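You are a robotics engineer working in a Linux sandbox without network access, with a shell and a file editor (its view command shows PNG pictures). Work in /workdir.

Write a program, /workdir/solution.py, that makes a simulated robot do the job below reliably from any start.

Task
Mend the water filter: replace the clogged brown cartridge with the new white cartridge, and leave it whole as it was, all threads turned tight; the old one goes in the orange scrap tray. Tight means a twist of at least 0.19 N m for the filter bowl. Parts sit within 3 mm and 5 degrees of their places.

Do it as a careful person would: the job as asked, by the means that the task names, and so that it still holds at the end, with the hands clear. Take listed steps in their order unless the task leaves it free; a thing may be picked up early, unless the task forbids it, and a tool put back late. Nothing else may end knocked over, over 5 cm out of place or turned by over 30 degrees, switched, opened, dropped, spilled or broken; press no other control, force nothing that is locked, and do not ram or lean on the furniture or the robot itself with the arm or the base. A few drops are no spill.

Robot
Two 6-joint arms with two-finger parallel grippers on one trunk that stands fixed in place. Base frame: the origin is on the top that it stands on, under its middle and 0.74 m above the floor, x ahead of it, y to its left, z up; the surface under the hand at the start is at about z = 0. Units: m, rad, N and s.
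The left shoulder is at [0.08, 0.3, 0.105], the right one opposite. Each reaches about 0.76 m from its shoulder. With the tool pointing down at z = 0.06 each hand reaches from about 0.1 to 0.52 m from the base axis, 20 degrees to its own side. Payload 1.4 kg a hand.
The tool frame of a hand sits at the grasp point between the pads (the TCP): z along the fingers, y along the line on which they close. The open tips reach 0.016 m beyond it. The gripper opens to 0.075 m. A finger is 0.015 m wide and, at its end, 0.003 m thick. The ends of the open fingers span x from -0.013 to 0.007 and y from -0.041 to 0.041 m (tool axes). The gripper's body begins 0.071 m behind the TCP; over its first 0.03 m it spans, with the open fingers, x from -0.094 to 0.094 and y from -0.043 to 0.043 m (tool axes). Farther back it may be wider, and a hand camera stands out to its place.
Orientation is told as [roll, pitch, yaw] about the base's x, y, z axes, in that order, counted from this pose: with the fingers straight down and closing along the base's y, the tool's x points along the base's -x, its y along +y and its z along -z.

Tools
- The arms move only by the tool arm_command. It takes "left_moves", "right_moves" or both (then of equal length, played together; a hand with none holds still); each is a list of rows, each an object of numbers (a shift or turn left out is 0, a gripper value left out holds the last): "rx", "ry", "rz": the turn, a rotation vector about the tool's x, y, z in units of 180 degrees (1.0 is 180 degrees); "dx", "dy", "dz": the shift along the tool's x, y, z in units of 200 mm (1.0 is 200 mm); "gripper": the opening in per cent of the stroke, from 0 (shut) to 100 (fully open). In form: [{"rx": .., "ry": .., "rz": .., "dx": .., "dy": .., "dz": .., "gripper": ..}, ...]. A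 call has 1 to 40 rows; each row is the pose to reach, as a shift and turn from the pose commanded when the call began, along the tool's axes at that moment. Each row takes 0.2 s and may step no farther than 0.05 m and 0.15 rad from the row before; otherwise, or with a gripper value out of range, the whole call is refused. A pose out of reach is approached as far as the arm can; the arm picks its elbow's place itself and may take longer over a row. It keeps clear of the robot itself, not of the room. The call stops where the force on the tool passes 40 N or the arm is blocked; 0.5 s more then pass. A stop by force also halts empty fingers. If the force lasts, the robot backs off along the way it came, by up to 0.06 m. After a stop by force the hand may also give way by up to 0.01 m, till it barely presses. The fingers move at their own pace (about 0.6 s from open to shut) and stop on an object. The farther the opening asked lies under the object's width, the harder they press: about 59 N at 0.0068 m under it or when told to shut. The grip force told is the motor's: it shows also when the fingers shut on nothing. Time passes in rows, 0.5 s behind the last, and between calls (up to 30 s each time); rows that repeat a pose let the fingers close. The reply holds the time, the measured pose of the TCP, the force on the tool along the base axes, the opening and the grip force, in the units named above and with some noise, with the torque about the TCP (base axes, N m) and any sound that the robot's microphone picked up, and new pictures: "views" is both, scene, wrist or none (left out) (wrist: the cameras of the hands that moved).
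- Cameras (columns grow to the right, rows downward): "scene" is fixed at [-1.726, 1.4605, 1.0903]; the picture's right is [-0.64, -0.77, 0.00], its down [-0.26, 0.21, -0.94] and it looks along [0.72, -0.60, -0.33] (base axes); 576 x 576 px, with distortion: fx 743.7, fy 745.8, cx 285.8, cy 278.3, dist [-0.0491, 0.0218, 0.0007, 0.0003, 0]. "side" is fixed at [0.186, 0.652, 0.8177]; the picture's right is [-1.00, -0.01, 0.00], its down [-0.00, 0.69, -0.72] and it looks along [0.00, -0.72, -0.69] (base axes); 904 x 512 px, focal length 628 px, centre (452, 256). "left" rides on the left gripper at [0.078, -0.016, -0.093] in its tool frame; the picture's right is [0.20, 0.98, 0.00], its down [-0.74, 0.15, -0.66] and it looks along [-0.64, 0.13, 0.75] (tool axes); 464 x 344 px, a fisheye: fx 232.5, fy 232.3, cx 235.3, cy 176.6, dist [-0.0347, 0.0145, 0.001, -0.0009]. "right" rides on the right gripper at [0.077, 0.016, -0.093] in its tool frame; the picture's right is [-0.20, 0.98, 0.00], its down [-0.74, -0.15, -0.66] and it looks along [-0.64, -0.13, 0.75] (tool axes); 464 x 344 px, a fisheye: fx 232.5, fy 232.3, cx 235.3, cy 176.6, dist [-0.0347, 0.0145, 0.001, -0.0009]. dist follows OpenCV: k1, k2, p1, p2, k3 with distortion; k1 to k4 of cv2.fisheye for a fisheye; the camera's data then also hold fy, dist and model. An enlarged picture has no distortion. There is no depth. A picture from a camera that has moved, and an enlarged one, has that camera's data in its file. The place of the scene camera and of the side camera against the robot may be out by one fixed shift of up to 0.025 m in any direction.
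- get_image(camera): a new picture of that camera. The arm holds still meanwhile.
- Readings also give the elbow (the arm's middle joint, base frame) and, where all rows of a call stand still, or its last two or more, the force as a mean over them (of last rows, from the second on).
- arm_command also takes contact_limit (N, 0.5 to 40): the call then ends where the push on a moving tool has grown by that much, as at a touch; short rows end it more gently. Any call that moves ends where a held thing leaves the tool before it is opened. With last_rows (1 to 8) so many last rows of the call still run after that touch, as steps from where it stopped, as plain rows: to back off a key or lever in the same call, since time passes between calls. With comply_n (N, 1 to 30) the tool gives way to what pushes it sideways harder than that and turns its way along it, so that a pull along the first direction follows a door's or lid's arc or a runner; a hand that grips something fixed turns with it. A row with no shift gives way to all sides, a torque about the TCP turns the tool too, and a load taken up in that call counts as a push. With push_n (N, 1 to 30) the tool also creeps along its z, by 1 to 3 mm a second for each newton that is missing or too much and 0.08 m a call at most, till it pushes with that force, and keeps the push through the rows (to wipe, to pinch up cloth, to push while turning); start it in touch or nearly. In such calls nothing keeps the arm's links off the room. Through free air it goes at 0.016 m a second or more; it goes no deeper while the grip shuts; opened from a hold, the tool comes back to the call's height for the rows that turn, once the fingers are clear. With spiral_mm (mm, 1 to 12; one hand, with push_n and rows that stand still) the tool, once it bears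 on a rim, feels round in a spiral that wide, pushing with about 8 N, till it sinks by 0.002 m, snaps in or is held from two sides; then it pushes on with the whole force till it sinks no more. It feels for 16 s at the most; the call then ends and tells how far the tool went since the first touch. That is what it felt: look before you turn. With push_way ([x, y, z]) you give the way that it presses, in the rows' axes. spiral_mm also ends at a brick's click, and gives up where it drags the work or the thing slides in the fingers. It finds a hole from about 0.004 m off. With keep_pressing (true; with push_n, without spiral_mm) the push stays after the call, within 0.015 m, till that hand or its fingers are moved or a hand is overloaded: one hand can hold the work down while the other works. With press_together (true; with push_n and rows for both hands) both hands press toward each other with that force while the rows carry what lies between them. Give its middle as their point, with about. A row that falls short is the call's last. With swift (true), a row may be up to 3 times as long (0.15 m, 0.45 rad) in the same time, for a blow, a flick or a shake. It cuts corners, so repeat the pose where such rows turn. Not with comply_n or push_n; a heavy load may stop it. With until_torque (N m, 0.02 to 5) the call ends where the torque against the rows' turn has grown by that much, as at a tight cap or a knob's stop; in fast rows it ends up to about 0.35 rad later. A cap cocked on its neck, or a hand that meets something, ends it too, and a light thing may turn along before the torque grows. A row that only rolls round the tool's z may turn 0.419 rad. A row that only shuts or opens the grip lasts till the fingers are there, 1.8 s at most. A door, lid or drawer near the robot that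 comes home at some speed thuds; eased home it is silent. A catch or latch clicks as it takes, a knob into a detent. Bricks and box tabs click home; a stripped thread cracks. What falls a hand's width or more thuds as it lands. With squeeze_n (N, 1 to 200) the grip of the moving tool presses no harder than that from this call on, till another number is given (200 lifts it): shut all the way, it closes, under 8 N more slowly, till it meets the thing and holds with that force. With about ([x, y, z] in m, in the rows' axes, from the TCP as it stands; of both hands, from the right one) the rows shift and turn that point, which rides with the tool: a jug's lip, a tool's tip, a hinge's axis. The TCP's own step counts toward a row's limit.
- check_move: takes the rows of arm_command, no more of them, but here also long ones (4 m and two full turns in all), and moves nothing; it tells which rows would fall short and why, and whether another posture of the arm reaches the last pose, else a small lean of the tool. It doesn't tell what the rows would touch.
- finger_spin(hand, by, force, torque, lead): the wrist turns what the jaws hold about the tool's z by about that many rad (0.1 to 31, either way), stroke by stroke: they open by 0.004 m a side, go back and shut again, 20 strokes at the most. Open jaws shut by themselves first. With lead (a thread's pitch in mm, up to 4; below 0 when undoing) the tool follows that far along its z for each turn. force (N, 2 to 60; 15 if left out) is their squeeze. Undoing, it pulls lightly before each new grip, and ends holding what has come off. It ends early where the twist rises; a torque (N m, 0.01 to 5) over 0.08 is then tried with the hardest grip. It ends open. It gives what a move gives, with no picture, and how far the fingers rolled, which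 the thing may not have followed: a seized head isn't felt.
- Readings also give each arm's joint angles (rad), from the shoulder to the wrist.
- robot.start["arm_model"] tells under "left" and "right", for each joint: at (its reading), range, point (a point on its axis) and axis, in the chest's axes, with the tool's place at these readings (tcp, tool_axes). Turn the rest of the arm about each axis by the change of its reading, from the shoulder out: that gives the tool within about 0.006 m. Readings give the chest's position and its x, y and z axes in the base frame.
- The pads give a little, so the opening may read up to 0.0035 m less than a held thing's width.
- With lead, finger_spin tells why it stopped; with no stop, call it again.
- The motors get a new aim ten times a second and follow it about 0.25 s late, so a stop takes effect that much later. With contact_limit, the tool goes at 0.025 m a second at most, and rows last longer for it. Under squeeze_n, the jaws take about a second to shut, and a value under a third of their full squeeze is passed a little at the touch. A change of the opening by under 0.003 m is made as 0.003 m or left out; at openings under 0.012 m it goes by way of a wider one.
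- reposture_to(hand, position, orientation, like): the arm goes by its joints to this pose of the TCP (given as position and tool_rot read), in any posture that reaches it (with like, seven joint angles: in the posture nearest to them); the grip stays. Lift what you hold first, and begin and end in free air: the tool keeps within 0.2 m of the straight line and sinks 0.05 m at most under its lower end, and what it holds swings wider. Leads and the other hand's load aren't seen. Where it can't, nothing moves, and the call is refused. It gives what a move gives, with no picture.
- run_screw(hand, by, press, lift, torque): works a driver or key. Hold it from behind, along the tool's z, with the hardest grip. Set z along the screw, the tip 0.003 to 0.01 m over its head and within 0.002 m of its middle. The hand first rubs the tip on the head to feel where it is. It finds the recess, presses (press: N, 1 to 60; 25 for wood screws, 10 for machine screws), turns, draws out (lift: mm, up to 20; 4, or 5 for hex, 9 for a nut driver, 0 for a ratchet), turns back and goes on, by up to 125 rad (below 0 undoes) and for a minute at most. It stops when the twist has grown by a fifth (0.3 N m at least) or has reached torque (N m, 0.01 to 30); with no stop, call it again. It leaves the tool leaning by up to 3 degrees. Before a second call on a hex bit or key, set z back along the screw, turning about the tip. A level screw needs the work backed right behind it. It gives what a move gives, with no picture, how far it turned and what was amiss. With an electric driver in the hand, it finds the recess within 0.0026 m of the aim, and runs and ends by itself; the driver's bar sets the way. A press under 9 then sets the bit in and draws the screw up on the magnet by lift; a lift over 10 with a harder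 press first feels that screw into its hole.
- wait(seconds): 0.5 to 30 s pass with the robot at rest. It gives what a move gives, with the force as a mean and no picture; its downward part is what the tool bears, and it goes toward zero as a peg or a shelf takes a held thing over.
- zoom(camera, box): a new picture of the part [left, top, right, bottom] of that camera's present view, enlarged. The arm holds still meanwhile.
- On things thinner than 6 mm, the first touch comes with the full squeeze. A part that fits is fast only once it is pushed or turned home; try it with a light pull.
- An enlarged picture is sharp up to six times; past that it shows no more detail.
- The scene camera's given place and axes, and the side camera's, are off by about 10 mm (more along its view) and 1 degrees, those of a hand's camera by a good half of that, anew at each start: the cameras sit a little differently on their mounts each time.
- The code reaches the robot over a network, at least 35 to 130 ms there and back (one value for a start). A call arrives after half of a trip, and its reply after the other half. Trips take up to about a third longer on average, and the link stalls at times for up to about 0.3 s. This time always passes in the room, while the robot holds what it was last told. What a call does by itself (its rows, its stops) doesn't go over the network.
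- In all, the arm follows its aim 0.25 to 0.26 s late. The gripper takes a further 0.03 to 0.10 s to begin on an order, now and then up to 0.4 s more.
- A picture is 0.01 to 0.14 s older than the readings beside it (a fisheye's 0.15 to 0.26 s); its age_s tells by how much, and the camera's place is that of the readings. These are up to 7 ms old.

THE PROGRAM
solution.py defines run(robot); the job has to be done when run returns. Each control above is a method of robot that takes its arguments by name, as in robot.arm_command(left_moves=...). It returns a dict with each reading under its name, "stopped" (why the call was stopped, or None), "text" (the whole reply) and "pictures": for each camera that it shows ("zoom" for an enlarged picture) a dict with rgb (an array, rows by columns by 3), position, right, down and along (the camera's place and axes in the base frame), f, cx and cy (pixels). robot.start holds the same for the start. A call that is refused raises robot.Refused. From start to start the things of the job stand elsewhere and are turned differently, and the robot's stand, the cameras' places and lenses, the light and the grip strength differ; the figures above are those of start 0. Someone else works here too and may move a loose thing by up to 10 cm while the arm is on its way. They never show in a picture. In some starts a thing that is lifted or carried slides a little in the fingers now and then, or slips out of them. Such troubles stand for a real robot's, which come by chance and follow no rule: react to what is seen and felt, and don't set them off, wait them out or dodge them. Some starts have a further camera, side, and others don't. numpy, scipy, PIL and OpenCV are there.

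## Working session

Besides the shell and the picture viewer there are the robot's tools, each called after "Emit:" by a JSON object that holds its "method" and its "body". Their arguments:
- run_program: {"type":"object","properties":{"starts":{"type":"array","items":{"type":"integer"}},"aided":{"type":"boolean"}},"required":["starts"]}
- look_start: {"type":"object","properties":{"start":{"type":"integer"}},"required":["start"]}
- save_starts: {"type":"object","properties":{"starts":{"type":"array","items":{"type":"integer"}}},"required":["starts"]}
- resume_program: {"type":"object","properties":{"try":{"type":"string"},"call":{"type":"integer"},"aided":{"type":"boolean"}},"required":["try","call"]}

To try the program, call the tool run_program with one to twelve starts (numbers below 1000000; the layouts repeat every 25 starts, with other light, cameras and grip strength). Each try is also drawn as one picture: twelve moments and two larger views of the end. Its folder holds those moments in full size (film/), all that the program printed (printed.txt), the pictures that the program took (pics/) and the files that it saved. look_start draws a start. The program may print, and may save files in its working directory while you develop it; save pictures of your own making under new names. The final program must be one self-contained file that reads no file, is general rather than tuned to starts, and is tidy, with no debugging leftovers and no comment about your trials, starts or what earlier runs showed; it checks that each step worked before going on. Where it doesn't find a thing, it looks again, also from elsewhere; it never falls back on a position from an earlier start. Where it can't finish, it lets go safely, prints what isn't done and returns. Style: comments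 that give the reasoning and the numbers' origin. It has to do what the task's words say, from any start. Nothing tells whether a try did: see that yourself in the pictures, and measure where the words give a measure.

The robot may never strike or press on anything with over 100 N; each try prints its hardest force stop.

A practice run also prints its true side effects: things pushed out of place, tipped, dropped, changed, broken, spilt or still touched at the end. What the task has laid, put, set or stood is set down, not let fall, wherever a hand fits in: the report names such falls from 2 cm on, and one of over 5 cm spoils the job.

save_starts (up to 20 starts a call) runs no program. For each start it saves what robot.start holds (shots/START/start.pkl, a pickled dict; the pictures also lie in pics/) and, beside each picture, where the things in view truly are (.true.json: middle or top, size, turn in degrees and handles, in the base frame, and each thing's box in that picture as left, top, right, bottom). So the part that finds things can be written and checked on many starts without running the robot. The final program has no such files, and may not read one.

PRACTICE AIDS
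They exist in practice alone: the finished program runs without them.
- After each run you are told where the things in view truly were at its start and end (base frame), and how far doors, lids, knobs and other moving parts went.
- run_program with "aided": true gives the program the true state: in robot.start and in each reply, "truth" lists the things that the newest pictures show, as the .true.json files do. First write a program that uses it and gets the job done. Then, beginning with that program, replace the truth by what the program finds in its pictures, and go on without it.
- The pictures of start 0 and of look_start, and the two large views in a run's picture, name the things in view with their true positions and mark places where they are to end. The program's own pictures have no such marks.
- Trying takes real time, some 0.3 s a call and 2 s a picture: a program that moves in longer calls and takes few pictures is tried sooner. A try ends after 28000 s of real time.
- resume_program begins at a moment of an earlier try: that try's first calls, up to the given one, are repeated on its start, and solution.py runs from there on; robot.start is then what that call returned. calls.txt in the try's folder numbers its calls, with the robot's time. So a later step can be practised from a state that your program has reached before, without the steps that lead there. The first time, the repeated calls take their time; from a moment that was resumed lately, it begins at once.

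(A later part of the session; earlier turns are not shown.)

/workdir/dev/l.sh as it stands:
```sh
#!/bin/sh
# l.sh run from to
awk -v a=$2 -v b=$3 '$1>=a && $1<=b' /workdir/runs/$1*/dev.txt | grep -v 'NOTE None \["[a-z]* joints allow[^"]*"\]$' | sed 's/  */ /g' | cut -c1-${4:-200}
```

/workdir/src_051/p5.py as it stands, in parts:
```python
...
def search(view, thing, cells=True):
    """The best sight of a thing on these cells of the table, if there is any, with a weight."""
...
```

View /workdir/pics/m.png

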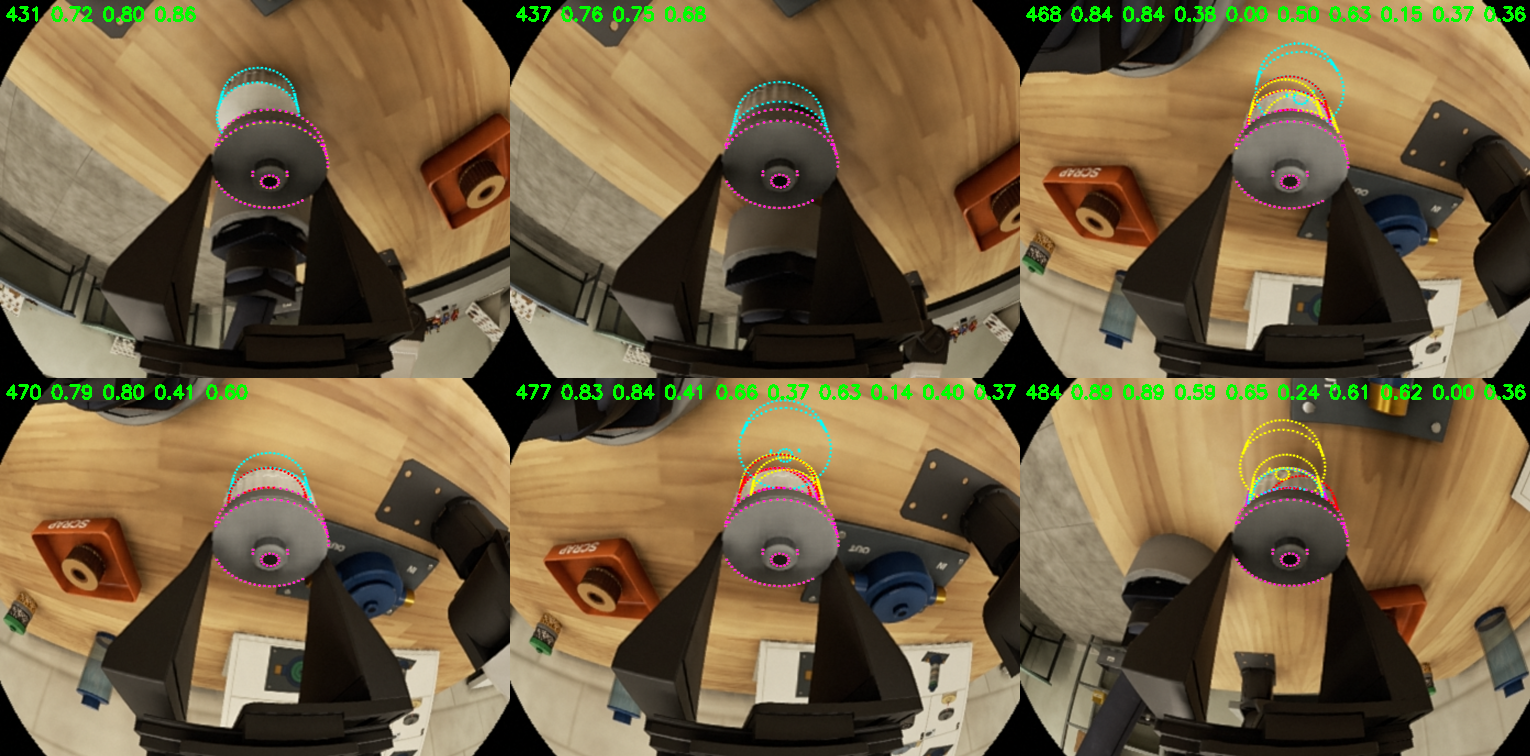

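```bash
cd /workdir && cat > dev/q27.py <<'EOF'
import glob,re
for f in sorted(glob.glob('/workdir/runs/0[345]*/dev.txt')):
    if f[14:17]<'036': continue
    L=[re.sub(' +',' ',l) for l in open(f)]; on=False; out=[]
    for l in L:
        if '> stack' in l: on='white' in l
        if 'STEP' in l: on=False
        if not on: continue
        if '> press' in l: out.append([])
        m=re.search(r' p \[(\S+) (\S+) (\S+)\] aim-p \[\S+ \S+ (\S+)\].*F \[ ?(\S+) +(\S+) +(\S+?) ?\]',l)
        if m and out and isinstance(out[-1],list): out[-1].append((float(m[7]),float(m[4])))
        if 'OFFSET' in l: out.append(l.split('OFFSET')[1].strip())
    print(f[14:-8],' '.join(o if isinstance(o,str) else 'n%d F%.0f d%.0f'%(len(o),max(x[0] for x in o),min(x[1] for x in o)) for o in out))
EOF
python3 dev/q27.py
```

```text
036_start150 n12 F34 d-9 [0.8 0.6 -3.8]
036_start151 n10 F30 d-8 [-0.3 -1.8 -2.6]
036_start152 n14 F32 d-11 [0.3 -2.1 -4.4]
036_start154 n15 F32 d-12 [-0.8 0.5 -4.0]
036_start156 n18 F31 d-15 [-1.0 -0.9 -5.3]
036_start158 n20 F34 d-18 [0.6 0.1 -4.6]
036_start160 n16 F31 d-12 [0.9 -0.7 -5.8]
036_start162 n15 F32 d-12 [0.2 -0.1 -5.7]
036_start164 n12 F30 d-9 [0.3 0.2 -4.0]
036_start168 n17 F30 d-14 [-0.4 -0.8 -4.3]
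036_start170 n9 F31 d-7 [-1.4 0.8 -2.4]
036_start171 n10 F31 d-6 [-0.6 -0.0 -4.1]
041_start178 n16 F32 d-14 [-1.4 -1.2 -4.0]
041_start180 n10 F33 d-7 [-0.1 -0.7 -4.1]
041_start182 n9 F30 d-7 [-0.8 1.9 -3.2]
041_start184 n8 F34 d-6 [-0.3 1.8 -2.1]
041_start186 n10 F30 d-7 [-0.5 0.2 -3.9]
041_start188 n24 F30 d-24 [1.8 2.5 -2.1]
041_start190 n10 F32 d-7 [-1.2 -0.8 -4.2]
041_start191 n16 F30 d-14 [-1.2 -1.5 -4.3]
041_start194 n10 F33 d-8 [0.7 -0.8 -3.4]
041_start197 n12 F32 d-10 [-0.3 0.9 -2.9]
041_start198 n18 F32 d-14 [-2.0 -1.0 -6.0]
041_start199 n14 F31 d-11 [0.5 0.8 -4.4]
042_start200 n10 F31 d-7 [0.5 2.0 -3.2]
042_start201 n10 F31 d-9 [-1.0 0.9 -2.6]
042_start202 n15 F30 d-13 [-0.2 0.2 -3.8]
042_start204 n15 F30 d-13 [-0.0 -0.4 -3.7]
042_start206 n16 F31 d-14 [-1.2 0.2 -3.0]
042_start208 n15 F31 d-16 [1.3 3.8 -0.1] n19 F30 d-17 [2.1 0.3 -3.6]
042_start210 n17 F31 d-14 [0.4 -0.2 -5.2]
042_start212 n14 F32 d-11 [-1.9 -1.0 -4.6]
042_start214 n11 F31 d-8 [-0.5 0.1 -4.4]
042_start217 n10 F30 d-7 [-0.7 1.9 -3.9]
042_start218 n19 F34 d-16 [-0.1 1.1 -5.1]
042_start220 n9 F35 d-9 [0.7 0.9 0.1]
047_start225 n8 F33 d-8 [1.1 0.6 -4.2]
047_start231 n17 F32 d-15 [1.9 -0.7 -3.9]
049_start225 n11 F35 d-8 [0.2 1.9 -3.6]
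050_start237 n16 F33 d-11 [-1.4 -0.9 -5.6]
050_start238 n13 F32 d-10 [0.8 0.5 -3.7]
050_start239 n11 F30 d-9 [0.0 -0.2 -3.1]
050_start240 n8 F32 d-5 [0.7 3.0 -3.9]
050_start241 n13 F34 d-11 [-0.0 0.3 -3.4]
050_start242 n10 F33 d-8 [0.2 0.5 -2.7]
050_start243 n18 F31 d-15 [-3.3 -0.9 -4.9]
050_start244 n12 F34 d-10 [0.2 -0.2 -3.1]
050_start245 n9 F33 d-8 [1.0 0.8 -1.3]
050_start246 n8 F30 d-4 [-3.0 -0.8 -5.0]
050_start247 n12 F31 d-10 [-1.1 -0.4 -2.9]
050_start248 n14 F30 d-12 [-0.9 0.6 -3.1]
051_start238 
052_start249 n16 F33 d-13 [-0.6 1.5 -4.8]
052_start250 n10 F32 d-7 [-0.9 -0.5 -3.8]
052_start251 n10 F31 d-7 [0.6 1.2 -3.4]
052_start253 n14 F32 d-10 [-1.0 -0.5 -4.7]
052_start254 n13 F31 d-10 [-0.2 1.9 -4.1]
052_start255 n8 F32 d-6 [0.3 2.0 -2.5]
052_start256 n16 F32 d-15 [0.5 -0.0 -2.5]
052_start257 n11 F36 d-8 [-0.4 0.3 -3.3]
052_start258 n20 F33 d-18 [0.2 0.9 -4.7]
052_start259 n8 F30 d-6 [1.0 1.7 -2.4]
052_start260 n17 F31 d-14 [-0.3 -0.7 -5.1]
054_start261 n10 F35 d-8 [-0.9 -0.5 -2.7]
054_start262 n13 F31 d-11 [-1.5 -0.9 -3.8]
054_start263 n20 F32 d-18 [0.1 0.1 -4.2]
054_start264 n12 F33 d-9 [-0.5 -0.2 -3.7]
054_start265 n8 F34 d-6 [0.3 2.3 -2.7]
054_start266 n11 F32 d-9 [-0.5 0.4 -3.1]
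054_start276 n11 F31 d-8 [0.3 0.1 -4.6]
054_start277 n15 F31 d-13 [-1.0 0.0 -3.3]
054_start301 n10 F31 d-8 [-0.1 0.2 -2.7]
054_start326 n9 F32 d-7 [-1.4 0.8 -2.0]
055_start267 n11 F34 d-8 [0.2 -0.1 -3.5]
055_start268 n19 F31 d-16 [-1.7 0.2 -5.2]
055_start269 n10 F33 d-8 [0.3 -0.4 -3.0]
055_start270 n74 F25 d-37
055_start271 n10 F35 d-5 [-2.2 -1.2 -6.7]
055_start272 n11 F31 d-10 [-0.9 0.5 -1.7]
055_start273 n16 F33 d-13 [-1.0 -0.7 -4.9]
055_start274 n14 F31 d-14 [-1.3 3.1 -1.5] n17 F30 d-14 [-0.1 0.6 -5.5]
055_start275 n10 F35 d-8 [-0.9 0.8 -3.1]
055_start278 n14 F35 d-12 [0.5 -1.2 -3.4]
055_start279 n16 F33 d-13 [0.5 -0.3 -5.2]
055_start280 n9 F30 d-6 [-1.3 1.4 -2.9]
```

```bash
cd /workdir && for r in 055_start274 042_start208; do awk '/> stack .* white/{c++} c==1{print} /> take/&&c==1{n++} n>0&&/< parting/{exit}' runs/$r/dev.txt | grep -v "fit_widely" | sed 's/  */ /g; s/LOOK.*\(whit([^)]*)\).*\(mesh([^)]*)\).*\(mesh([^)]*)\).*/\1 \2 \3/' | cut -c1-170 | head -52; echo; done
```

```text
 355 453.3 > stack left white cartridge -1.2025
 357 457.6 . r n18 p [321.1 -448.3 328.5] aim-p [-1.3 -1.7 1.5] [-0.4 -0.9 0.2] F [ 0.2 0.1 -3.2] T [40.0 60.0 -70.0] gap 65.9 Y-16/73
 359 464.1 . l n29 p [192.7 -48.8 89.1] aim-p [0.7 1.4 -0.1] [0.3 -0.1 0.3] F [0.2 0. 1.3] T [-50.0 -20.0 10.0] gap 53.6 Y-16/73
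 360 464.1 whit(188 -45 16 t0) mesh(469 -226 34 t0) mesh(190 -51 77 t0)
 360 464.1 fit 0.68 L0.22 at [193.9 -50.5 70.6] moved [-0.2 -0.1 0.2] lean [0.6 -0.0] <- fit
 360 464.1 fit 0.71 L0.22 at [194.0 -50.6 70.4] moved [-0.2 -0.2 0.0] lean [0.5 0.3] <- fit
 360 464.1 > centre left white cartridge 0.0700 0.0030
 361 465.2 . l n2 p [190.7 -40.8 88.8] aim-p [2.3 -2.4 1.8] [-0.4 -0.6 0.4] F [ 1.9 -4. 1.1] T [-10.0 20.0 -50.0] gap 53.6 Y-16/73
 362 465.2 whit(188 -45 16 t0) mesh(469 -226 34 t0) mesh(187 -43 76 t1)
 362 465.2 fit 0.75 L0.22 at [191.8 -42.7 69.8] moved [0.0 -0.1 -0.2] lean [0.4 0.7] <- fit
 362 465.2 fit 0.75 L0.22 at [191.9 -42.8 69.7] moved [0.1 -0.2 -0.2] lean [0.4 0.8] <- fit
 362 465.2 fit 0.89 L0.20 at [192.7 -45.7 2.1] moved [0.4 -1.6 0.6] lean [0.0 0.4] <- follow
 362 465.2 > centre left white cartridge 0.0460 0.0020
 363 466.7 . l n4 p [192.0 -45.6 68.7] aim-p [0.4 0.6 -3.2] [0.3 -0.5 0.2] F [0. 1.1 1.2] T [70.0 60.0 -40.0] gap 53.6 Y-16/73
 364 466.7 whit(188 -45 16 t0) mesh(469 -226 34 t0) mesh(189 -47 57 t1)
 364 466.7 fit 0.68 L0.22 at [193.3 -47.3 50.3] moved [-0.0 0.3 0.3] lean [-0.0 1.2] <- fit
 364 466.7 fit 0.71 L0.22 at [193.4 -47.4 50.2] moved [0.0 0.2 0.2] lean [-0.2 1.6] <- fit
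 364 466.7 fit 0.87 L0.19 at [192.1 -45.3 1.9] moved [-0.6 0.4 -0.2] lean [-0.1 0.6] <- follow
 365 467.8 . l n2 p [190.8 -43.2 65.0] aim-p [1.0 -1.8 1.2] [-0.4 -0.4 0.4] F [ 0.7 -0.2 -0.5] T [40.0 40.0 -30.0] gap 53.6 Y-16/73
 366 467.8 whit(188 -45 16 t0) mesh(469 -226 34 t0) mesh(188 -44 53 t1)
 366 467.8 fit 0.66 L0.22 at [192.0 -44.4 46.5] moved [-0.0 0.1 0.1] lean [-0.1 0.8] <- fit
 366 467.8 fit 0.71 L0.22 at [192.0 -44.4 46.5] moved [-0.0 0.1 0.1] lean [-0.1 1.0] <- fit
 366 467.8 fit 0.71 L0.18 at [192.0 -44.8 3.0] moved [-0.1 0.5 1.1] lean [-0.2 0.7] <- follow
 366 467.8 > centre left white cartridge 0.0370 0.0010
 367 468.9 . l n2 p [190.3 -42.2 57.2] aim-p [1.0 -2.3 -0.2] [-0.1 -0.5 0.4] F [0. 0.9 0.6] T [40.0 20.0 -50.0] gap 53.6 Y-16/73
 368 468.9 whit(188 -45 16 t0) mesh(469 -226 34 t0) mesh(188 -44 45 t1)
 368 468.9 fit 0.74 L0.22 at [191.5 -43.4 39.0] moved [-0.1 0.2 0.2] lean [0.0 0.8] <- fit
 368 468.9 fit 0.74 L0.22 at [191.4 -43.2 39.2] moved [-0.2 0.4 0.4] lean [0.2 0.7] <- fit
 368 468.9 fit 0.83 L0.17 at [191.8 -44.8 4.3] moved [-0.2 -0.0 1.3] lean [0.1 0.4] <- follow
 369 470.1 . l n2 p [190.7 -44.4 58.6] aim-p [-0.2 1.8 0.4] [0.6 -0.2 0.4] F [-1.6 5.1 -1.9] T [-70.0 30.0 -30.0] gap 53.6 Y-16/73
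 370 470.1 whit(188 -45 16 t0) mesh(469 -226 34 t0) mesh(188 -45 46 t1)
 370 470.1 fit 0.70 L0.22 at [191.9 -45.5 40.1] moved [0.1 -0.2 -0.1] lean [0.2 0.3] <- fit
 370 470.1 fit 0.67 L0.22 at [191.9 -45.6 40.0] moved [0.1 -0.3 -0.2] lean [0.2 0.4] <- fit
 370 470.1 fit 0.75 L0.18 at [191.2 -43.4 5.2] moved [-0.5 1.5 0.9] lean [0.2 -0.0] <- follow
 371 471.2 . l n2 p [189.9 -42.0 59.9] aim-p [0.3 1.2 2.3] [0.1 -0.2 0.5] F [ 0. 1.2 -1.9] T [-50.0 20.0 -30.0] gap 53.6 Y-16/73
 372 471.2 whit(188 -45 16 t0) mesh(469 -226 34 t0) mesh(187 -43 47 t1)
 372 471.2 fit 0.73 L0.22 at [191.0 -42.5 41.6] moved [-0.1 0.1 0.1] lean [0.2 -0.4] <- fit
 372 471.2 fit 0.74 L0.22 at [191.0 -42.5 41.7] moved [-0.1 0.2 0.1] lean [0.2 -0.4] <- fit
 372 471.2 fit 0.85 L0.17 at [191.2 -42.9 5.8] moved [-0.0 0.5 0.6] lean [0.5 -0.3] <- follow
 372 471.2 > seat left white cartridge 0.0250 
 373 473.9 . l n10 p [190.5 -39.7 51.4] aim-p [-0.2 -4.1 -5.4] [-0.8 0.3 -0.0] F [ 0.5 -0.9 15.3] T [-100.0 10.0 -40.0] gap 53.6 Y-16/73
 373 473.9 > press left 
 374 475.2 . l n1 g0 200 p [190.5 -39.8 51.1] aim-p [-0.2 -4.0 -5.1] [-0.4 -0.0 -0.0] F [-0.4 1. 14.9] T [-110.0 -30.0 -30.0] gap 53.3 Y-16/73
 375 475.9 . l n1 p [190.6 -39.6 50.9] aim-p [-0.3 -4.2 -6.4] [-0.3 0.0 -0.1] F [-0.6 0. 18.5] T [-140.0 -40.0 20.0] gap 53.3 Y-16/73
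 376 476.7 . l n1 p [189.9 -39.9 50.6] aim-p [0.4 -3.9 -7.6] [-0.3 0.1 -0.0] F [-0.1 0.2 19.4] T [-150.0 -70.0 -20.0] gap 53.3 Y-16/73
 377 477.5 . l n1 p [189.9 -40.0 50.3] aim-p [0.3 -3.8 -8.8] [-0.3 0.1 -0.0] F [-1.3 2.8 20.9] T [-150.0 -50.0 -30.0] gap 53.3 Y-16/73
 378 478.2 . l n1 p [190.2 -39.8 50.3] aim-p [0.0 -4.0 -10.3] [-0.3 0.1 -0.0] F [-1.5 2. 22.8] T [-190.0 -60.0 0.0] gap 53.3 Y-16/73
 379 479.0 . l n1 p [189.9 -39.8 49.5] aim-p [0.3 -4.0 -11.0] [-0.3 0.1 -0.0] F [-1.6 2. 23.8] T [-180.0 -50.0 30.0] gap 53.3 Y-16/73
 380 479.7 . l n1 p [189.7 -39.6 48.4] aim-p [0.5 -4.2 -11.4] [-0.5 -0.0 -0.0] F [-1.2 4.3 24.5] T [-300.0 -80.0 -10.0] gap 53.3 Y-16/73
 381 480.5 . l n1 p [189.9 -38.5 46.8] aim-p [0.3 -5.3 -11.3] [-0.5 -0.0 -0.0] F [-0.6 2.2 25.2] T [-230.0 -110.0 -20.0] gap 53.3 Y-16/73
 382 481.2 . l n1 p [190.1 -38.3 46.0] aim-p [0.1 -5.5 -12.0] [-0.7 -0.1 -0.1] F [-2.4 2.8 26.4] T [-160.0 -110.0 0.0] gap 53.3 Y-16/73
 383 482.0 . l n1 p [189.7 -37.0 44.1] aim-p [0.5 -6.8 -11.6] [-1.0 -0.2 -0.1] F [-1. 0.2 27.5] T [-30.0 -20.0 -20.0] gap 53.3 Y-16/73

 325 452.1 > stack left white cartridge -1.3559
 327 456.3 . r n17 p [321.8 -450.0 330.9] aim-p [-2.0 0.0 -0.9] [0.3 -0.1 0.1] F [ 0.1 1.2 -1.4] T [-50.0 0.0 -10.0] gap 65.7 Y-40/73
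 329 464.0 . l n32 p [148.9 -117.1 91.2] aim-p [0.7 1.3 -2.4] [0.8 -0.3 0.6] F [-1.5 7. -2.5] T [-10.0 10.0 -40.0] gap 53.4 Y-40/73
 330 464.0 whit(151 -113 16 t0) mesh(440 -342 34 t0) mesh(144 -118 78 t1)
 330 464.0 fit 0.86 L0.22 at [149.4 -117.4 71.9] moved [0.1 -0.0 -0.2] lean [-0.9 -0.3] <- fit
 330 464.0 fit 0.86 L0.23 at [149.4 -117.5 71.9] moved [0.1 -0.1 -0.2] lean [-0.9 -0.3] <- fit
 330 464.0 > centre left white cartridge 0.0700 0.0030
 331 465.4 . l n3 p [155.6 -110.7 90.8] aim-p [3.1 -0.8 1.4] [-0.6 -0.5 -0.1] F [ 1.6 -5.9 1.2] T [10.0 80.0 30.0] gap 53.4 Y-40/73
 332 465.4 whit(151 -113 16 t0) mesh(440 -342 34 t0) mesh(151 -112 76 t1)
 332 465.4 fit 0.83 L0.22 at [156.5 -111.6 71.3] moved [0.0 -0.1 -0.1] lean [-1.4 0.3] <- fit
 332 465.4 fit 0.85 L0.23 at [156.5 -111.5 71.3] moved [-0.0 -0.1 -0.0] lean [-1.4 0.2] <- fit
 332 465.4 fit 0.86 L0.20 at [159.2 -113.6 2.8] moved [1.1 -1.7 0.3] lean [-1.5 0.8] <- follow
 332 465.4 > centre left white cartridge 0.0460 0.0020
 333 466.9 . l n4 p [157.0 -111.4 68.9] aim-p [2.9 -2.4 -0.1] [-0.6 -0.3 -0.2] F [ 1. -5.8 0.9] T [40.0 40.0 30.0] gap 53.4 Y-40/73
 334 466.9 whit(151 -113 16 t0) mesh(440 -342 34 t0) mesh(153 -113 54 t1)
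 334 466.9 fit 0.80 L0.22 at [158.0 -112.4 49.4] moved [-0.1 0.1 -0.0] lean [-1.7 1.0] <- fit
 334 466.9 fit 0.81 L0.22 at [158.1 -112.4 49.3] moved [-0.0 -0.0 -0.1] lean [-1.7 1.1] <- fit
 334 466.9 fit 0.77 L0.18 at [158.3 -113.8 3.7] moved [-0.9 -0.2 0.9] lean [-1.7 0.8] <- follow
 334 466.9 > centre left white cartridge 0.0370 0.0010
 335 468.3 . l n3 p [156.0 -112.9 62.4] aim-p [0.4 -2.0 -4.3] [0.1 -0.2 0.1] F [ 0.5 -1. 1.5] T [30.0 30.0 -10.0] gap 53.4 Y-40/73
 336 468.3 whit(151 -113 16 t0) mesh(440 -342 34 t0) mesh(153 -114 49 t2)
 336 468.3 fit 0.75 L0.22 at [156.8 -114.0 42.9] moved [-0.0 -0.1 -0.0] lean [-1.7 1.2] <- fit
 336 468.3 fit 0.75 L0.22 at [156.8 -114.0 42.9] moved [-0.0 -0.0 0.0] lean [-1.7 1.2] <- fit
 336 468.3 fit 0.76 L0.18 at [156.3 -113.7 4.6] moved [-2.0 0.1 0.9] lean [-1.6 0.4] <- follow
 337 469.5 . l n2 p [153.9 -111.7 61.0] aim-p [-0.3 0.5 -1.4] [0.3 -0.1 0.6] F [-0.3 5.5 -2.3] T [-50.0 50.0 -50.0] gap 53.4 Y-40/73
 338 469.5 whit(151 -113 16 t0) mesh(440 -342 34 t0) mesh(152 -112 47 t0)
 338 469.5 fit 0.73 L0.22 at [154.7 -112.0 41.7] moved [-0.0 0.1 0.1] lean [-1.6 -0.0] <- fit
 338 469.5 fit 0.72 L0.22 at [154.7 -112.0 41.7] moved [-0.0 0.1 0.1] lean [-1.6 -0.0] <- fit
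 338 469.5 fit 0.87 L0.17 at [155.1 -111.9 5.2] moved [-1.2 1.9 0.7] lean [-1.6 -0.2] <- follow
 338 469.5 > seat left white cartridge 0.0250 
 339 471.9 . l n8 p [152.1 -108.5 51.8] aim-p [1.3 -4.5 -5.7] [-0.5 -0.2 0.6] F [0. 3.2 7.6] T [-30.0 10.0 -50.0] gap 53.4 Y-40/73
 339 471.9 > press left 
 340 472.7 . l n1 g0 200 p [152.1 -108.5 51.7] aim-p [1.3 -4.5 -5.6] [-0.5 -0.2 0.6] F [-0.5 1.8 9.7] T [-20.0 20.0 -40.0] gap 53.1 Y-40/73
 341 473.5 . l n1 p [152.6 -108.2 51.5] aim-p [0.8 -4.8 -6.9] [-0.5 -0.1 0.4] F [ 0.5 -1.7 14.3] T [-50.0 -10.0 -20.0] gap 53.1 Y-40/73
 342 474.3 . l n1 p [152.6 -108.4 51.1] aim-p [0.9 -4.6 -8.0] [-0.4 -0.1 0.4] F [-0.4 1. 13. ] T [-60.0 20.0 -30.0] gap 53.1 Y-40/73
 343 475.2 . l n1 p [152.9 -108.4 50.3] aim-p [0.6 -4.6 -8.7] [-0.3 -0.0 0.5] F [ 0.9 -0.2 16.8] T [-140.0 20.0 -40.0] gap 53.1 Y-40/73
 344 476.0 . l n1 p [152.5 -108.2 49.7] aim-p [1.1 -4.8 -9.6] [-0.3 0.1 0.5] F [-0.8 0.8 17.1] T [-100.0 -10.0 -30.0] gap 53.1 Y-40/73
 345 476.8 . l n1 p [152.7 -108.0 49.3] aim-p [0.9 -5.0 -10.7] [-0.1 0.1 0.4] F [ 0.1 -1.2 20.4] T [150.0 50.0 -10.0] gap 53.1 Y-40/73
 346 477.6 . l n1 p [152.3 -108.5 48.6] aim-p [1.4 -4.5 -11.5] [-0.1 0.1 0.5] F [ 0. -0.6 23.6] T [120.0 50.0 -20.0] gap 53.1 Y-40/73
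 347 478.4 . l n1 p [152.4 -108.2 48.2] aim-p [1.3 -4.8 -12.6] [0.0 0.1 0.5] F [-0.6 1.5 24.9] T [100.0 10.0 -40.0] gap 53.1 Y-40/73
 348 479.2 . l n1 p [152.5 -106.8 47.4] aim-p [1.2 -6.2 -13.3] [-0.2 0.1 0.4] F [ 0.8 0.7 25.2] T [60.0 30.0 -20.0] gap 53.1 Y-40/73
 349 480.1 . l n1 p [152.3 -107.6 47.2] aim-p [1.5 -5.4 -14.6] [-0.1 0.1 0.5] F [-0.8 3.5 25.7] T [-130.0 0.0 -20.0] gap 53.1 Y-40/73
 350 480.9 . l n1 p [152.1 -106.4 45.5] aim-p [1.7 -6.6 -14.4] [-0.3 0.1 0.5] F [-0.4 1.9 27.2] T [60.0 60.0 -30.0] gap 53.1 Y-40/73
 351 481.7 . l n1 p [152.2 -106.2 43.9] aim-p [1.7 -6.8 -14.3] [-0.4 0.0 0.5] F [-0.7 3.2 28. ] T [-40.0 20.0 -80.0] gap 53.1 Y-40/73
 352 482.5 . l n1 p [152.5 -106.0 42.9] aim-p [1.4 -7.0 -14.8] [-0.4 0.0 0.4] F [-1.4 1.1 28.4] T [20.0 90.0 10.0] gap 53.1 Y-40/73
 353 483.3 . l n1 p [152.7 -105.8 42.2] aim-p [1.2 -7.2 -15.6] [-0.4 0.0 0.4] F [-0.2 1.2 31.1] T [20.0 70.0 -10.0] gap 53.1 Y-40/73
 354 484.1 . l n1 p [154.2 -107.4 49.2] aim-p [-1.5 1.6 -7.0] [1.6 0.3 -0.1] F [ 0.6 -2.8 16.1] T [180.0 0.0 20.0] gap 53.1 Y-40/73
 354 484.1 OFFSET [1.3 3.8 -0.1]
 354 484.1 > withdraw left
 355 484.9 . l n1 p [153.7 -108.0 50.8] aim-p [0.5 0.6 -1.6] [0.3 0.2 0.1] F [ 1.1 -4.1 6.2] T [80.0 60.0 10.0] gap 53.1 Y-40/73
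 356 486.4 . l n1 g100 200 p [153.4 -108.3 51.3] aim-p [0.8 0.9 -2.1] [0.4 0.1 0.1] F [ 0.3 1. -0.5] T [-10.0 -20.0 -30.0] gap 75.0 Y-40/73
 357 488.2 . l n6 p [150.2 -97.0 88.2] aim-p [-0.6 -1.2 3.4] [-0.2 -0.1 0.4] F [ 0.7 -0.5 -2.1] T [-60.0 -50.0 -10.0] gap 75.0 Y-40/73
```

```bash
cd /workdir && sh dev/l.sh 055_start267 222 245 200 | grep -v "fit \|LOOK"; sh dev/l.sh 055_start278 405 440 260 | grep -v "fit "
```

```text
 222 324.6 . l n2 p [161.4 -69.8 201.2] aim-p [-1.0 -0.9 -0.5] [0.1 -0.1 0.1] F [-0.5 3.5 -3.5] T [-50.0 -40.0 -30.0] gap 33.8 Y-78/121
 223 325.8 . l n3 p [159.4 -68.4 194.9] aim-p [1.0 -4.0 -1.5] [-1.0 -0.4 0.8] F [ 0.4 -0.9 6.7] T [200.0 10.0 -40.0] gap 33.8 Y-78/115
 223 325.8 < lifts True
 224 326.6 . l n1 p [160.3 -68.2 195.2] aim-p [-0.9 -0.2 -0.3] [0.1 -0.1 -0.0] F [-0.3 2. -3.3] T [-40.0 -40.0 20.0] gap 33.8 Y-78/115
 225 327.6 . l n1 g72 200 p [159.2 -69.0 196.3] aim-p [0.2 0.6 -1.4] [0.3 -0.1 0.1] F [-0.4 3.7 -3.5] T [0.0 -20.0 -30.0] gap 53.8 Y-78/113
 226 330.0 . l n9 p [165.8 -71.7 193.4] aim-p [-0.4 1.3 -3.7] [0.4 -0.1 -0.8] F [-0.4 0.1 0.1] T [-30.0 -20.0 70.0] gap 53.8 Y-78/113
 228 331.8 . l n1 g0 30 p [165.8 -72.0 193.0] aim-p [-0.4 1.6 -3.3] [0.5 0.1 -0.3] F [ 0.1 -1.5 3.6] T [80.0 80.0 -50.0] gap 34.1 Y-78/113
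 229 333.8 . l n7 p [162.3 -73.2 194.3] aim-p [-3.7 2.0 -3.3] [0.5 1.6 2.1] F [ 1.6 3.7 -1.5] T [-50.0 -120.0 -50.0] gap 34.4 Y-60/114
 229 333.8 > lifts left 
 230 334.6 . l n1 p [163.4 -72.5 195.0] aim-p [-1.1 -0.7 -0.7] [0.1 0.1 -0.9] F [ 0.8 -3.6 2.4] T [-20.0 -60.0 60.0] gap 34.4 Y-59/114
 231 335.6 . l n2 p [163.3 -72.0 202.2] aim-p [-0.0 -0.3 -0.2] [0.2 -0.1 0.2] F [-0.6 0.9 -4.2] T [-60.0 -20.0 20.0] gap 34.4 Y-59/121
 232 337.0 . l n4 p [162.6 -72.0 194.7] aim-p [1.2 -2.2 -1.5] [-0.6 -0.4 0.7] F [ 0.8 -3.1 2.8] T [130.0 50.0 -60.0] gap 34.4 Y-59/114
 232 337.0 < lifts True
 232 337.0 > withdraw left
 233 337.9 NOTE stopped in row 1 (left hand): the force on the tool passed its limit at 40 N (the readings are from after the stop); the commanded pose is now the measured one ['stopped in row 1 (left
 233 337.9 . l n1 p [163.9 -75.9 195.1] aim-p [0.0 0.0 0.0] [0.0 0.0 0.0] F [ 0.7 -1. -0.3] T [130.0 20.0 -50.0] gap 34.2 Y-59/113
 234 339.1 . l n1 g100 200 p [163.6 -75.7 194.8] aim-p [0.3 -0.2 0.3] [0.0 0.1 -0.1] F [ 0.7 -2.3 2. ] T [30.0 0.0 10.0] gap 74.5 Y-59/113
 235 341.4 . l n8 p [142.1 -41.5 241.3] aim-p [0.2 1.7 1.2] [0.3 -0.0 0.5] F [ 1.6 -0.5 -3.2] T [-40.0 -20.0 -30.0] gap 74.5 Y-59/113
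 235 341.4 > recover
 235 341.4 STEP ['bas+bro+low+res+upp+car+str+bow', 'whi'] [None, None]
 235 341.4 > take filter bow left h0.070/t37 -1.3020
 236 342.2 . l n1 g100 200 p [142.0 -41.1 241.6] aim-p [0.3 1.3 0.9] [0.3 -0.0 0.4] F [ 0.5 -1.1 -0.6] T [0.0 30.0 -30.0] gap 74.5 Y-59/113
 238 343.8 . l n4 p [146.0 -12.3 197.3] aim-p [0.8 -2.9 1.7] [-0.7 -0.1 -1.0] F [ 0.7 -2.6 1.8] T [70.0 30.0 90.0] gap 74.5 Y-59/113
 239 343.8 > close_in left filter 0.0997
 240 345.6 . l n2 p [148.8 -15.6 204.1] aim-p [0.9 -3.3 3.3] [-0.8 -0.2 -0.8] F [-0.5 -1.7 0.9] T [20.0 20.0 100.0] gap 74.5 Y-59/113
 242 347.9 . l n7 p [159.5 -46.5 167.9] aim-p [0.0 -1.6 -1.9] [-0.0 -0.2 -0.7] F [-1.1 -0.8 1. ] T [10.0 20.0 50.0] gap 74.5 Y-59/113
 244 349.1 . l n2 p [156.9 -45.3 164.2] aim-p [1.4 -1.1 1.4] [-0.7 -0.2 0.5] F [ 0.9 -1.3 0. ] T [-10.0 10.0 -30.0] gap 74.5 Y-59/113
 405 542.5 LOOK l tray(219 -97 14 t0) whit(137 603 16 t0) resi(412 -310 16 t0) mesh(411 -311 34 t0) carb(411 -311 51 t0) brow(165 230 58 t0) top (412 -311 69 t0) bowl(463 -108 73 t0 y-102) mesh(166 230 76 t0)
 405 542.5 > close_in left filter 0.0416
 406 544.0 . l n3 p [155.8 223.4 127.7] aim-p [-2.2 -0.3 0.0] [0.1 0.5 0.4] F [2.3 0.3 2.5] T [10.0 -40.0 -40.0] gap 74.6 Y-102/73
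 407 544.0 LOOK l tray(219 -97 14 t0) whit(137 603 16 t0) resi(412 -310 16 t0) mesh(411 -311 34 t0) carb(411 -311 51 t0) brow(165 230 58 t0) top (412 -311 69 t0) bowl(463 -108 73 t0 y-102) mesh(166 230 76 t0)
 408 545.7 . l n4 p [161.6 221.8 107.6] aim-p [2.9 0.6 -1.1] [0.1 -0.7 0.0] F [ 0.5 -1.7 2. ] T [0.0 50.0 0.0] gap 74.6 Y-102/73
 409 545.7 LOOK l tray(219 -97 14 t0) whit(137 603 16 t0) resi(412 -310 16 t0) mesh(411 -311 34 t0) carb(411 -311 51 t0) brow(165 230 58 t0) top (412 -311 69 t0) bowl(463 -108 73 t0 y-102) mesh(166 230 76 t0)
 410 547.4 . l n4 p [166.9 222.8 87.4] aim-p [2.1 0.4 -1.1] [0.2 -0.7 0.1] F [-0.7 -0.6 1.6] T [0.0 50.0 40.0] gap 74.6 Y-102/73
 411 547.4 LOOK l tray(219 -97 14 t0) whit(137 603 16 t0) resi(412 -310 16 t0) mesh(411 -311 34 t0) carb(411 -311 51 t0) brow(165 230 58 t0) top (412 -311 69 t0) bowl(463 -108 73 t0 y-102) mesh(166 230 76 t0)
 412 548.7 . l n2 p [165.3 222.9 86.9] aim-p [-0.7 0.7 -0.0] [0.3 0.0 0.8] F [ 1.3 -0.6 0.1] T [-20.0 -20.0 -10.0] gap 74.6 Y-102/73
 413 548.7 LOOK l tray(219 -97 14 t0) whit(137 603 16 t0) resi(412 -310 16 t0) mesh(411 -311 34 t0) carb(411 -311 51 t0) brow(165 230 58 t0) top (412 -311 69 t0) bowl(463 -108 73 t0 y-102) mesh(166 230 76 t0)
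 414 550.6 . l n1 g0 30 p [164.7 222.1 86.7] aim-p [-0.1 1.5 0.2] [0.3 -0.1 0.8] F [-1.5 0.5 0.2] T [-60.0 -70.0 -60.0] gap 53.5 Y-102/73
 415 550.6 LOOK l tray(219 -97 14 t0) whit(137 603 16 t0) resi(412 -310 16 t0) mesh(411 -311 34 t0) carb(411 -311 51 t0) brow(165 230 58 t0) top (412 -311 69 t0) bowl(463 -108 73 t0 y-102) mesh(166 230 76 t0)
 416 553.6 NOTE stopped in row 7 (left hand): the held thing left the tool; the commanded pose is now the measured one ['stopped in row 7 (left hand): the held thing left the tool; the commanded pose is now the measured one']
 416 553.6 . l n13 p [163.8 223.9 111.1] aim-p [0.0 0.0 0.0] [0.0 0.0 0.0] F [-1.1 0.5 -2.2] T [-30.0 -40.0 0.0] gap 18.7 Y-102/73
 416 553.6 ! TROUBLE the brown cartridge slipped out
 416 553.6 > recover
 416 553.6 > lose left
 416 553.6 > withdraw left
 417 554.5 . l n1 p [163.9 224.1 111.3] aim-p [-0.1 -0.2 -0.2] [0.2 0.1 -0.2] F [-0.3 0. -0.1] T [10.0 -20.0 10.0] gap 0.0 Y-102/73
 418 555.7 . l n1 g100 200 p [163.9 224.0 111.3] aim-p [-0.1 -0.1 -0.2] [0.2 0.1 -0.2] F [-0.3 0.6 -1.2] T [10.0 -20.0 0.0] gap 75.0 Y-102/73
 419 557.9 . l n8 p [151.7 226.6 170.2] aim-p [-0.2 1.2 -0.2] [0.4 0.1 0.6] F [-0.4 1.3 -2.9] T [-50.0 10.0 -20.0] gap 75.0 Y-102/73
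 420 557.9 LOOK l tray(219 -97 14 t0) whit(137 603 16 t0) resi(412 -310 16 t0) mesh(411 -311 34 t0) carb(411 -311 51 t0) brow(165 230 58 t0) top (412 -311 69 t0) bowl(463 -108 73 t0 y-102) mesh(165 230 76 t0)
 420 557.9 STEP ['bas+bro+low', 'bow', 'res+upp+car+str', 'whi'] [None, None]
 420 557.9 > take filter bro+low left h0.033/t10 -1.4177
 421 560.0 . l n1 g100 200 p [151.5 226.8 170.3] aim-p [-0.0 1.0 -0.3] [0.3 0.1 0.6] F [-0.1 1.1 -2.2] T [0.0 10.0 -70.0] gap 75.0 Y-102/73
 423 565.2 . l n19 p [164.9 230.9 126.1] aim-p [-2.7 0.8 0.0] [0.2 0.5 0.4] F [ 0.1 -0.1 0.9] T [-10.0 -50.0 -40.0] gap 75.0 Y-102/73
 424 565.2 LOOK l tray(219 -97 14 t0) whit(137 603 16 t0) resi(412 -310 16 t0) mesh(411 -311 34 t0) carb(411 -311 51 t0) brow(165 230 58 t0) top (412 -311 69 t0) bowl(463 -108 73 t0 y-102) mesh(165 230 76 t0)
 424 565.2 > close_in left filter 0.0416
 425 567.0 . l n4 p [163.0 226.1 107.7] aim-p [0.3 -2.0 -0.8] [-0.4 0.0 0.5] F [ 0. -0.5 0.1] T [80.0 10.0 -10.0] gap 75.0 Y-102/73
 426 567.0 LOOK l tray(219 -97 14 t0) whit(137 603 16 t0) resi(412 -310 16 t0) mesh(411 -311 34 t0) carb(411 -311 51 t0) brow(165 230 58 t0) top (412 -311 69 t0) bowl(463 -108 73 t0 y-102) mesh(165 230 76 t0)
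 427 568.7 . l n4 p [164.3 222.0 87.7] aim-p [0.9 -0.3 -0.6] [0.1 -0.3 0.5] F [-0.3 0.3 1. ] T [10.0 30.0 -50.0] gap 75.0 Y-102/73
 428 568.7 LOOK l tray(219 -97 14 t0) whit(137 603 16 t0) resi(412 -310 16 t0) mesh(411 -311 34 t0) carb(411 -311 51 t0) brow(165 230 58 t0) top (412 -311 69 t0) bowl(463 -108 73 t0 y-102) mesh(165 230 76 t0)
 429 570.0 . l n2 p [164.0 222.9 87.3] aim-p [-2.2 1.9 -0.1] [0.6 0.2 0.7] F [ 0.6 -0.3 1.9] T [-30.0 -40.0 -50.0] gap 75.0 Y-102/73
 430 570.0 LOOK l tray(219 -97 14 t0) whit(137 603 16 t0) resi(412 -310 16 t0) mesh(411 -311 34 t0) carb(411 -311 51 t0) brow(165 230 58 t0) top (412 -311 69 t0) bowl(463 -108 73 t0 y-102) mesh(165 230 76 t0)
 431 572.1 . l n1 g0 30 p [163.4 223.4 87.6] aim-p [-1.6 1.4 -0.4] [0.6 0.2 0.6] F [ 0.7 -0.5 0.8] T [10.0 60.0 -50.0] gap 53.9 Y-102/73
 432 572.1 LOOK l tray(219 -97 14 t0) whit(137 603 16 t0) resi(412 -310 16 t0) mesh(411 -311 34 t0) carb(411 -311 51 t0) brow(165 230 58 t0) top (412 -311 69 t0) bowl(463 -108 73 t0 y-102) mesh(165 230 76 t0)
 433 575.6 . l n13 p [161.9 225.5 132.4] aim-p [-0.1 0.9 0.4] [0.6 0.1 0.3] F [-1.2 0.8 -1.9] T [-50.0 20.0 -20.0] gap 53.7 Y-102/73
 434 575.6 LOOK l tray(219 -97 14 t0) whit(137 603 16 t0) resi(412 -310 16 t0) mesh(411 -311 34 t0) carb(411 -311 51 t0) top (412 -311 69 t0) bowl(463 -108 73 t0 y-102) brow(163 232 103 t0) mesh(163 232 120 t0)
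 434 575.6 > parting filter bro+low 
 434 575.6 < parting bro+low
 434 575.6 > recover
 434 575.6 STEP ['bas', 'bow', 'res+upp+car+str', 'whi'] ['bro+low', None]
 434 575.6 > pull_apart left
 436 580.6 . l n17 p [160.5 28.6 345.1] aim-p [-0.6 -0.9 4.7] [-0.8 -0.1 -0.3] F [-0.3 -1.1 0.7] T [40.0 10.0 60.0] gap 53.7 Y-102/73
 437 580.6 LOOK l tray(219 -97 14 t0) whit(137 603 16 t0) resi(412 -310 16 t0) mesh(411 -311 34 t0) carb(411 -311 51 t0) top (412 -311 69 t0) bowl(463 -108 73 t0 y-102) brow(166 2 330 t87) mesh(167 20 332 t87)
 438 581.7 . r n1 g100 200 p [322.8 -449.7 331.4] aim-p [-3.0 -0.3 -1.4] [-0.1 1.2 0.0] F [0.1 0.3 0. ] T [10.0 -30.0 30.0] gap 74.8 Y-102/73
 440 586.9 . r n22 p [167.2 -88.4 331.7] aim-p [-6.0 0.1 1.1] [-0.2 0.7 0.7] F [1.2 1.4 2.1] T [0.0 90.0 -60.0] gap 74.8 Y-102/73
```

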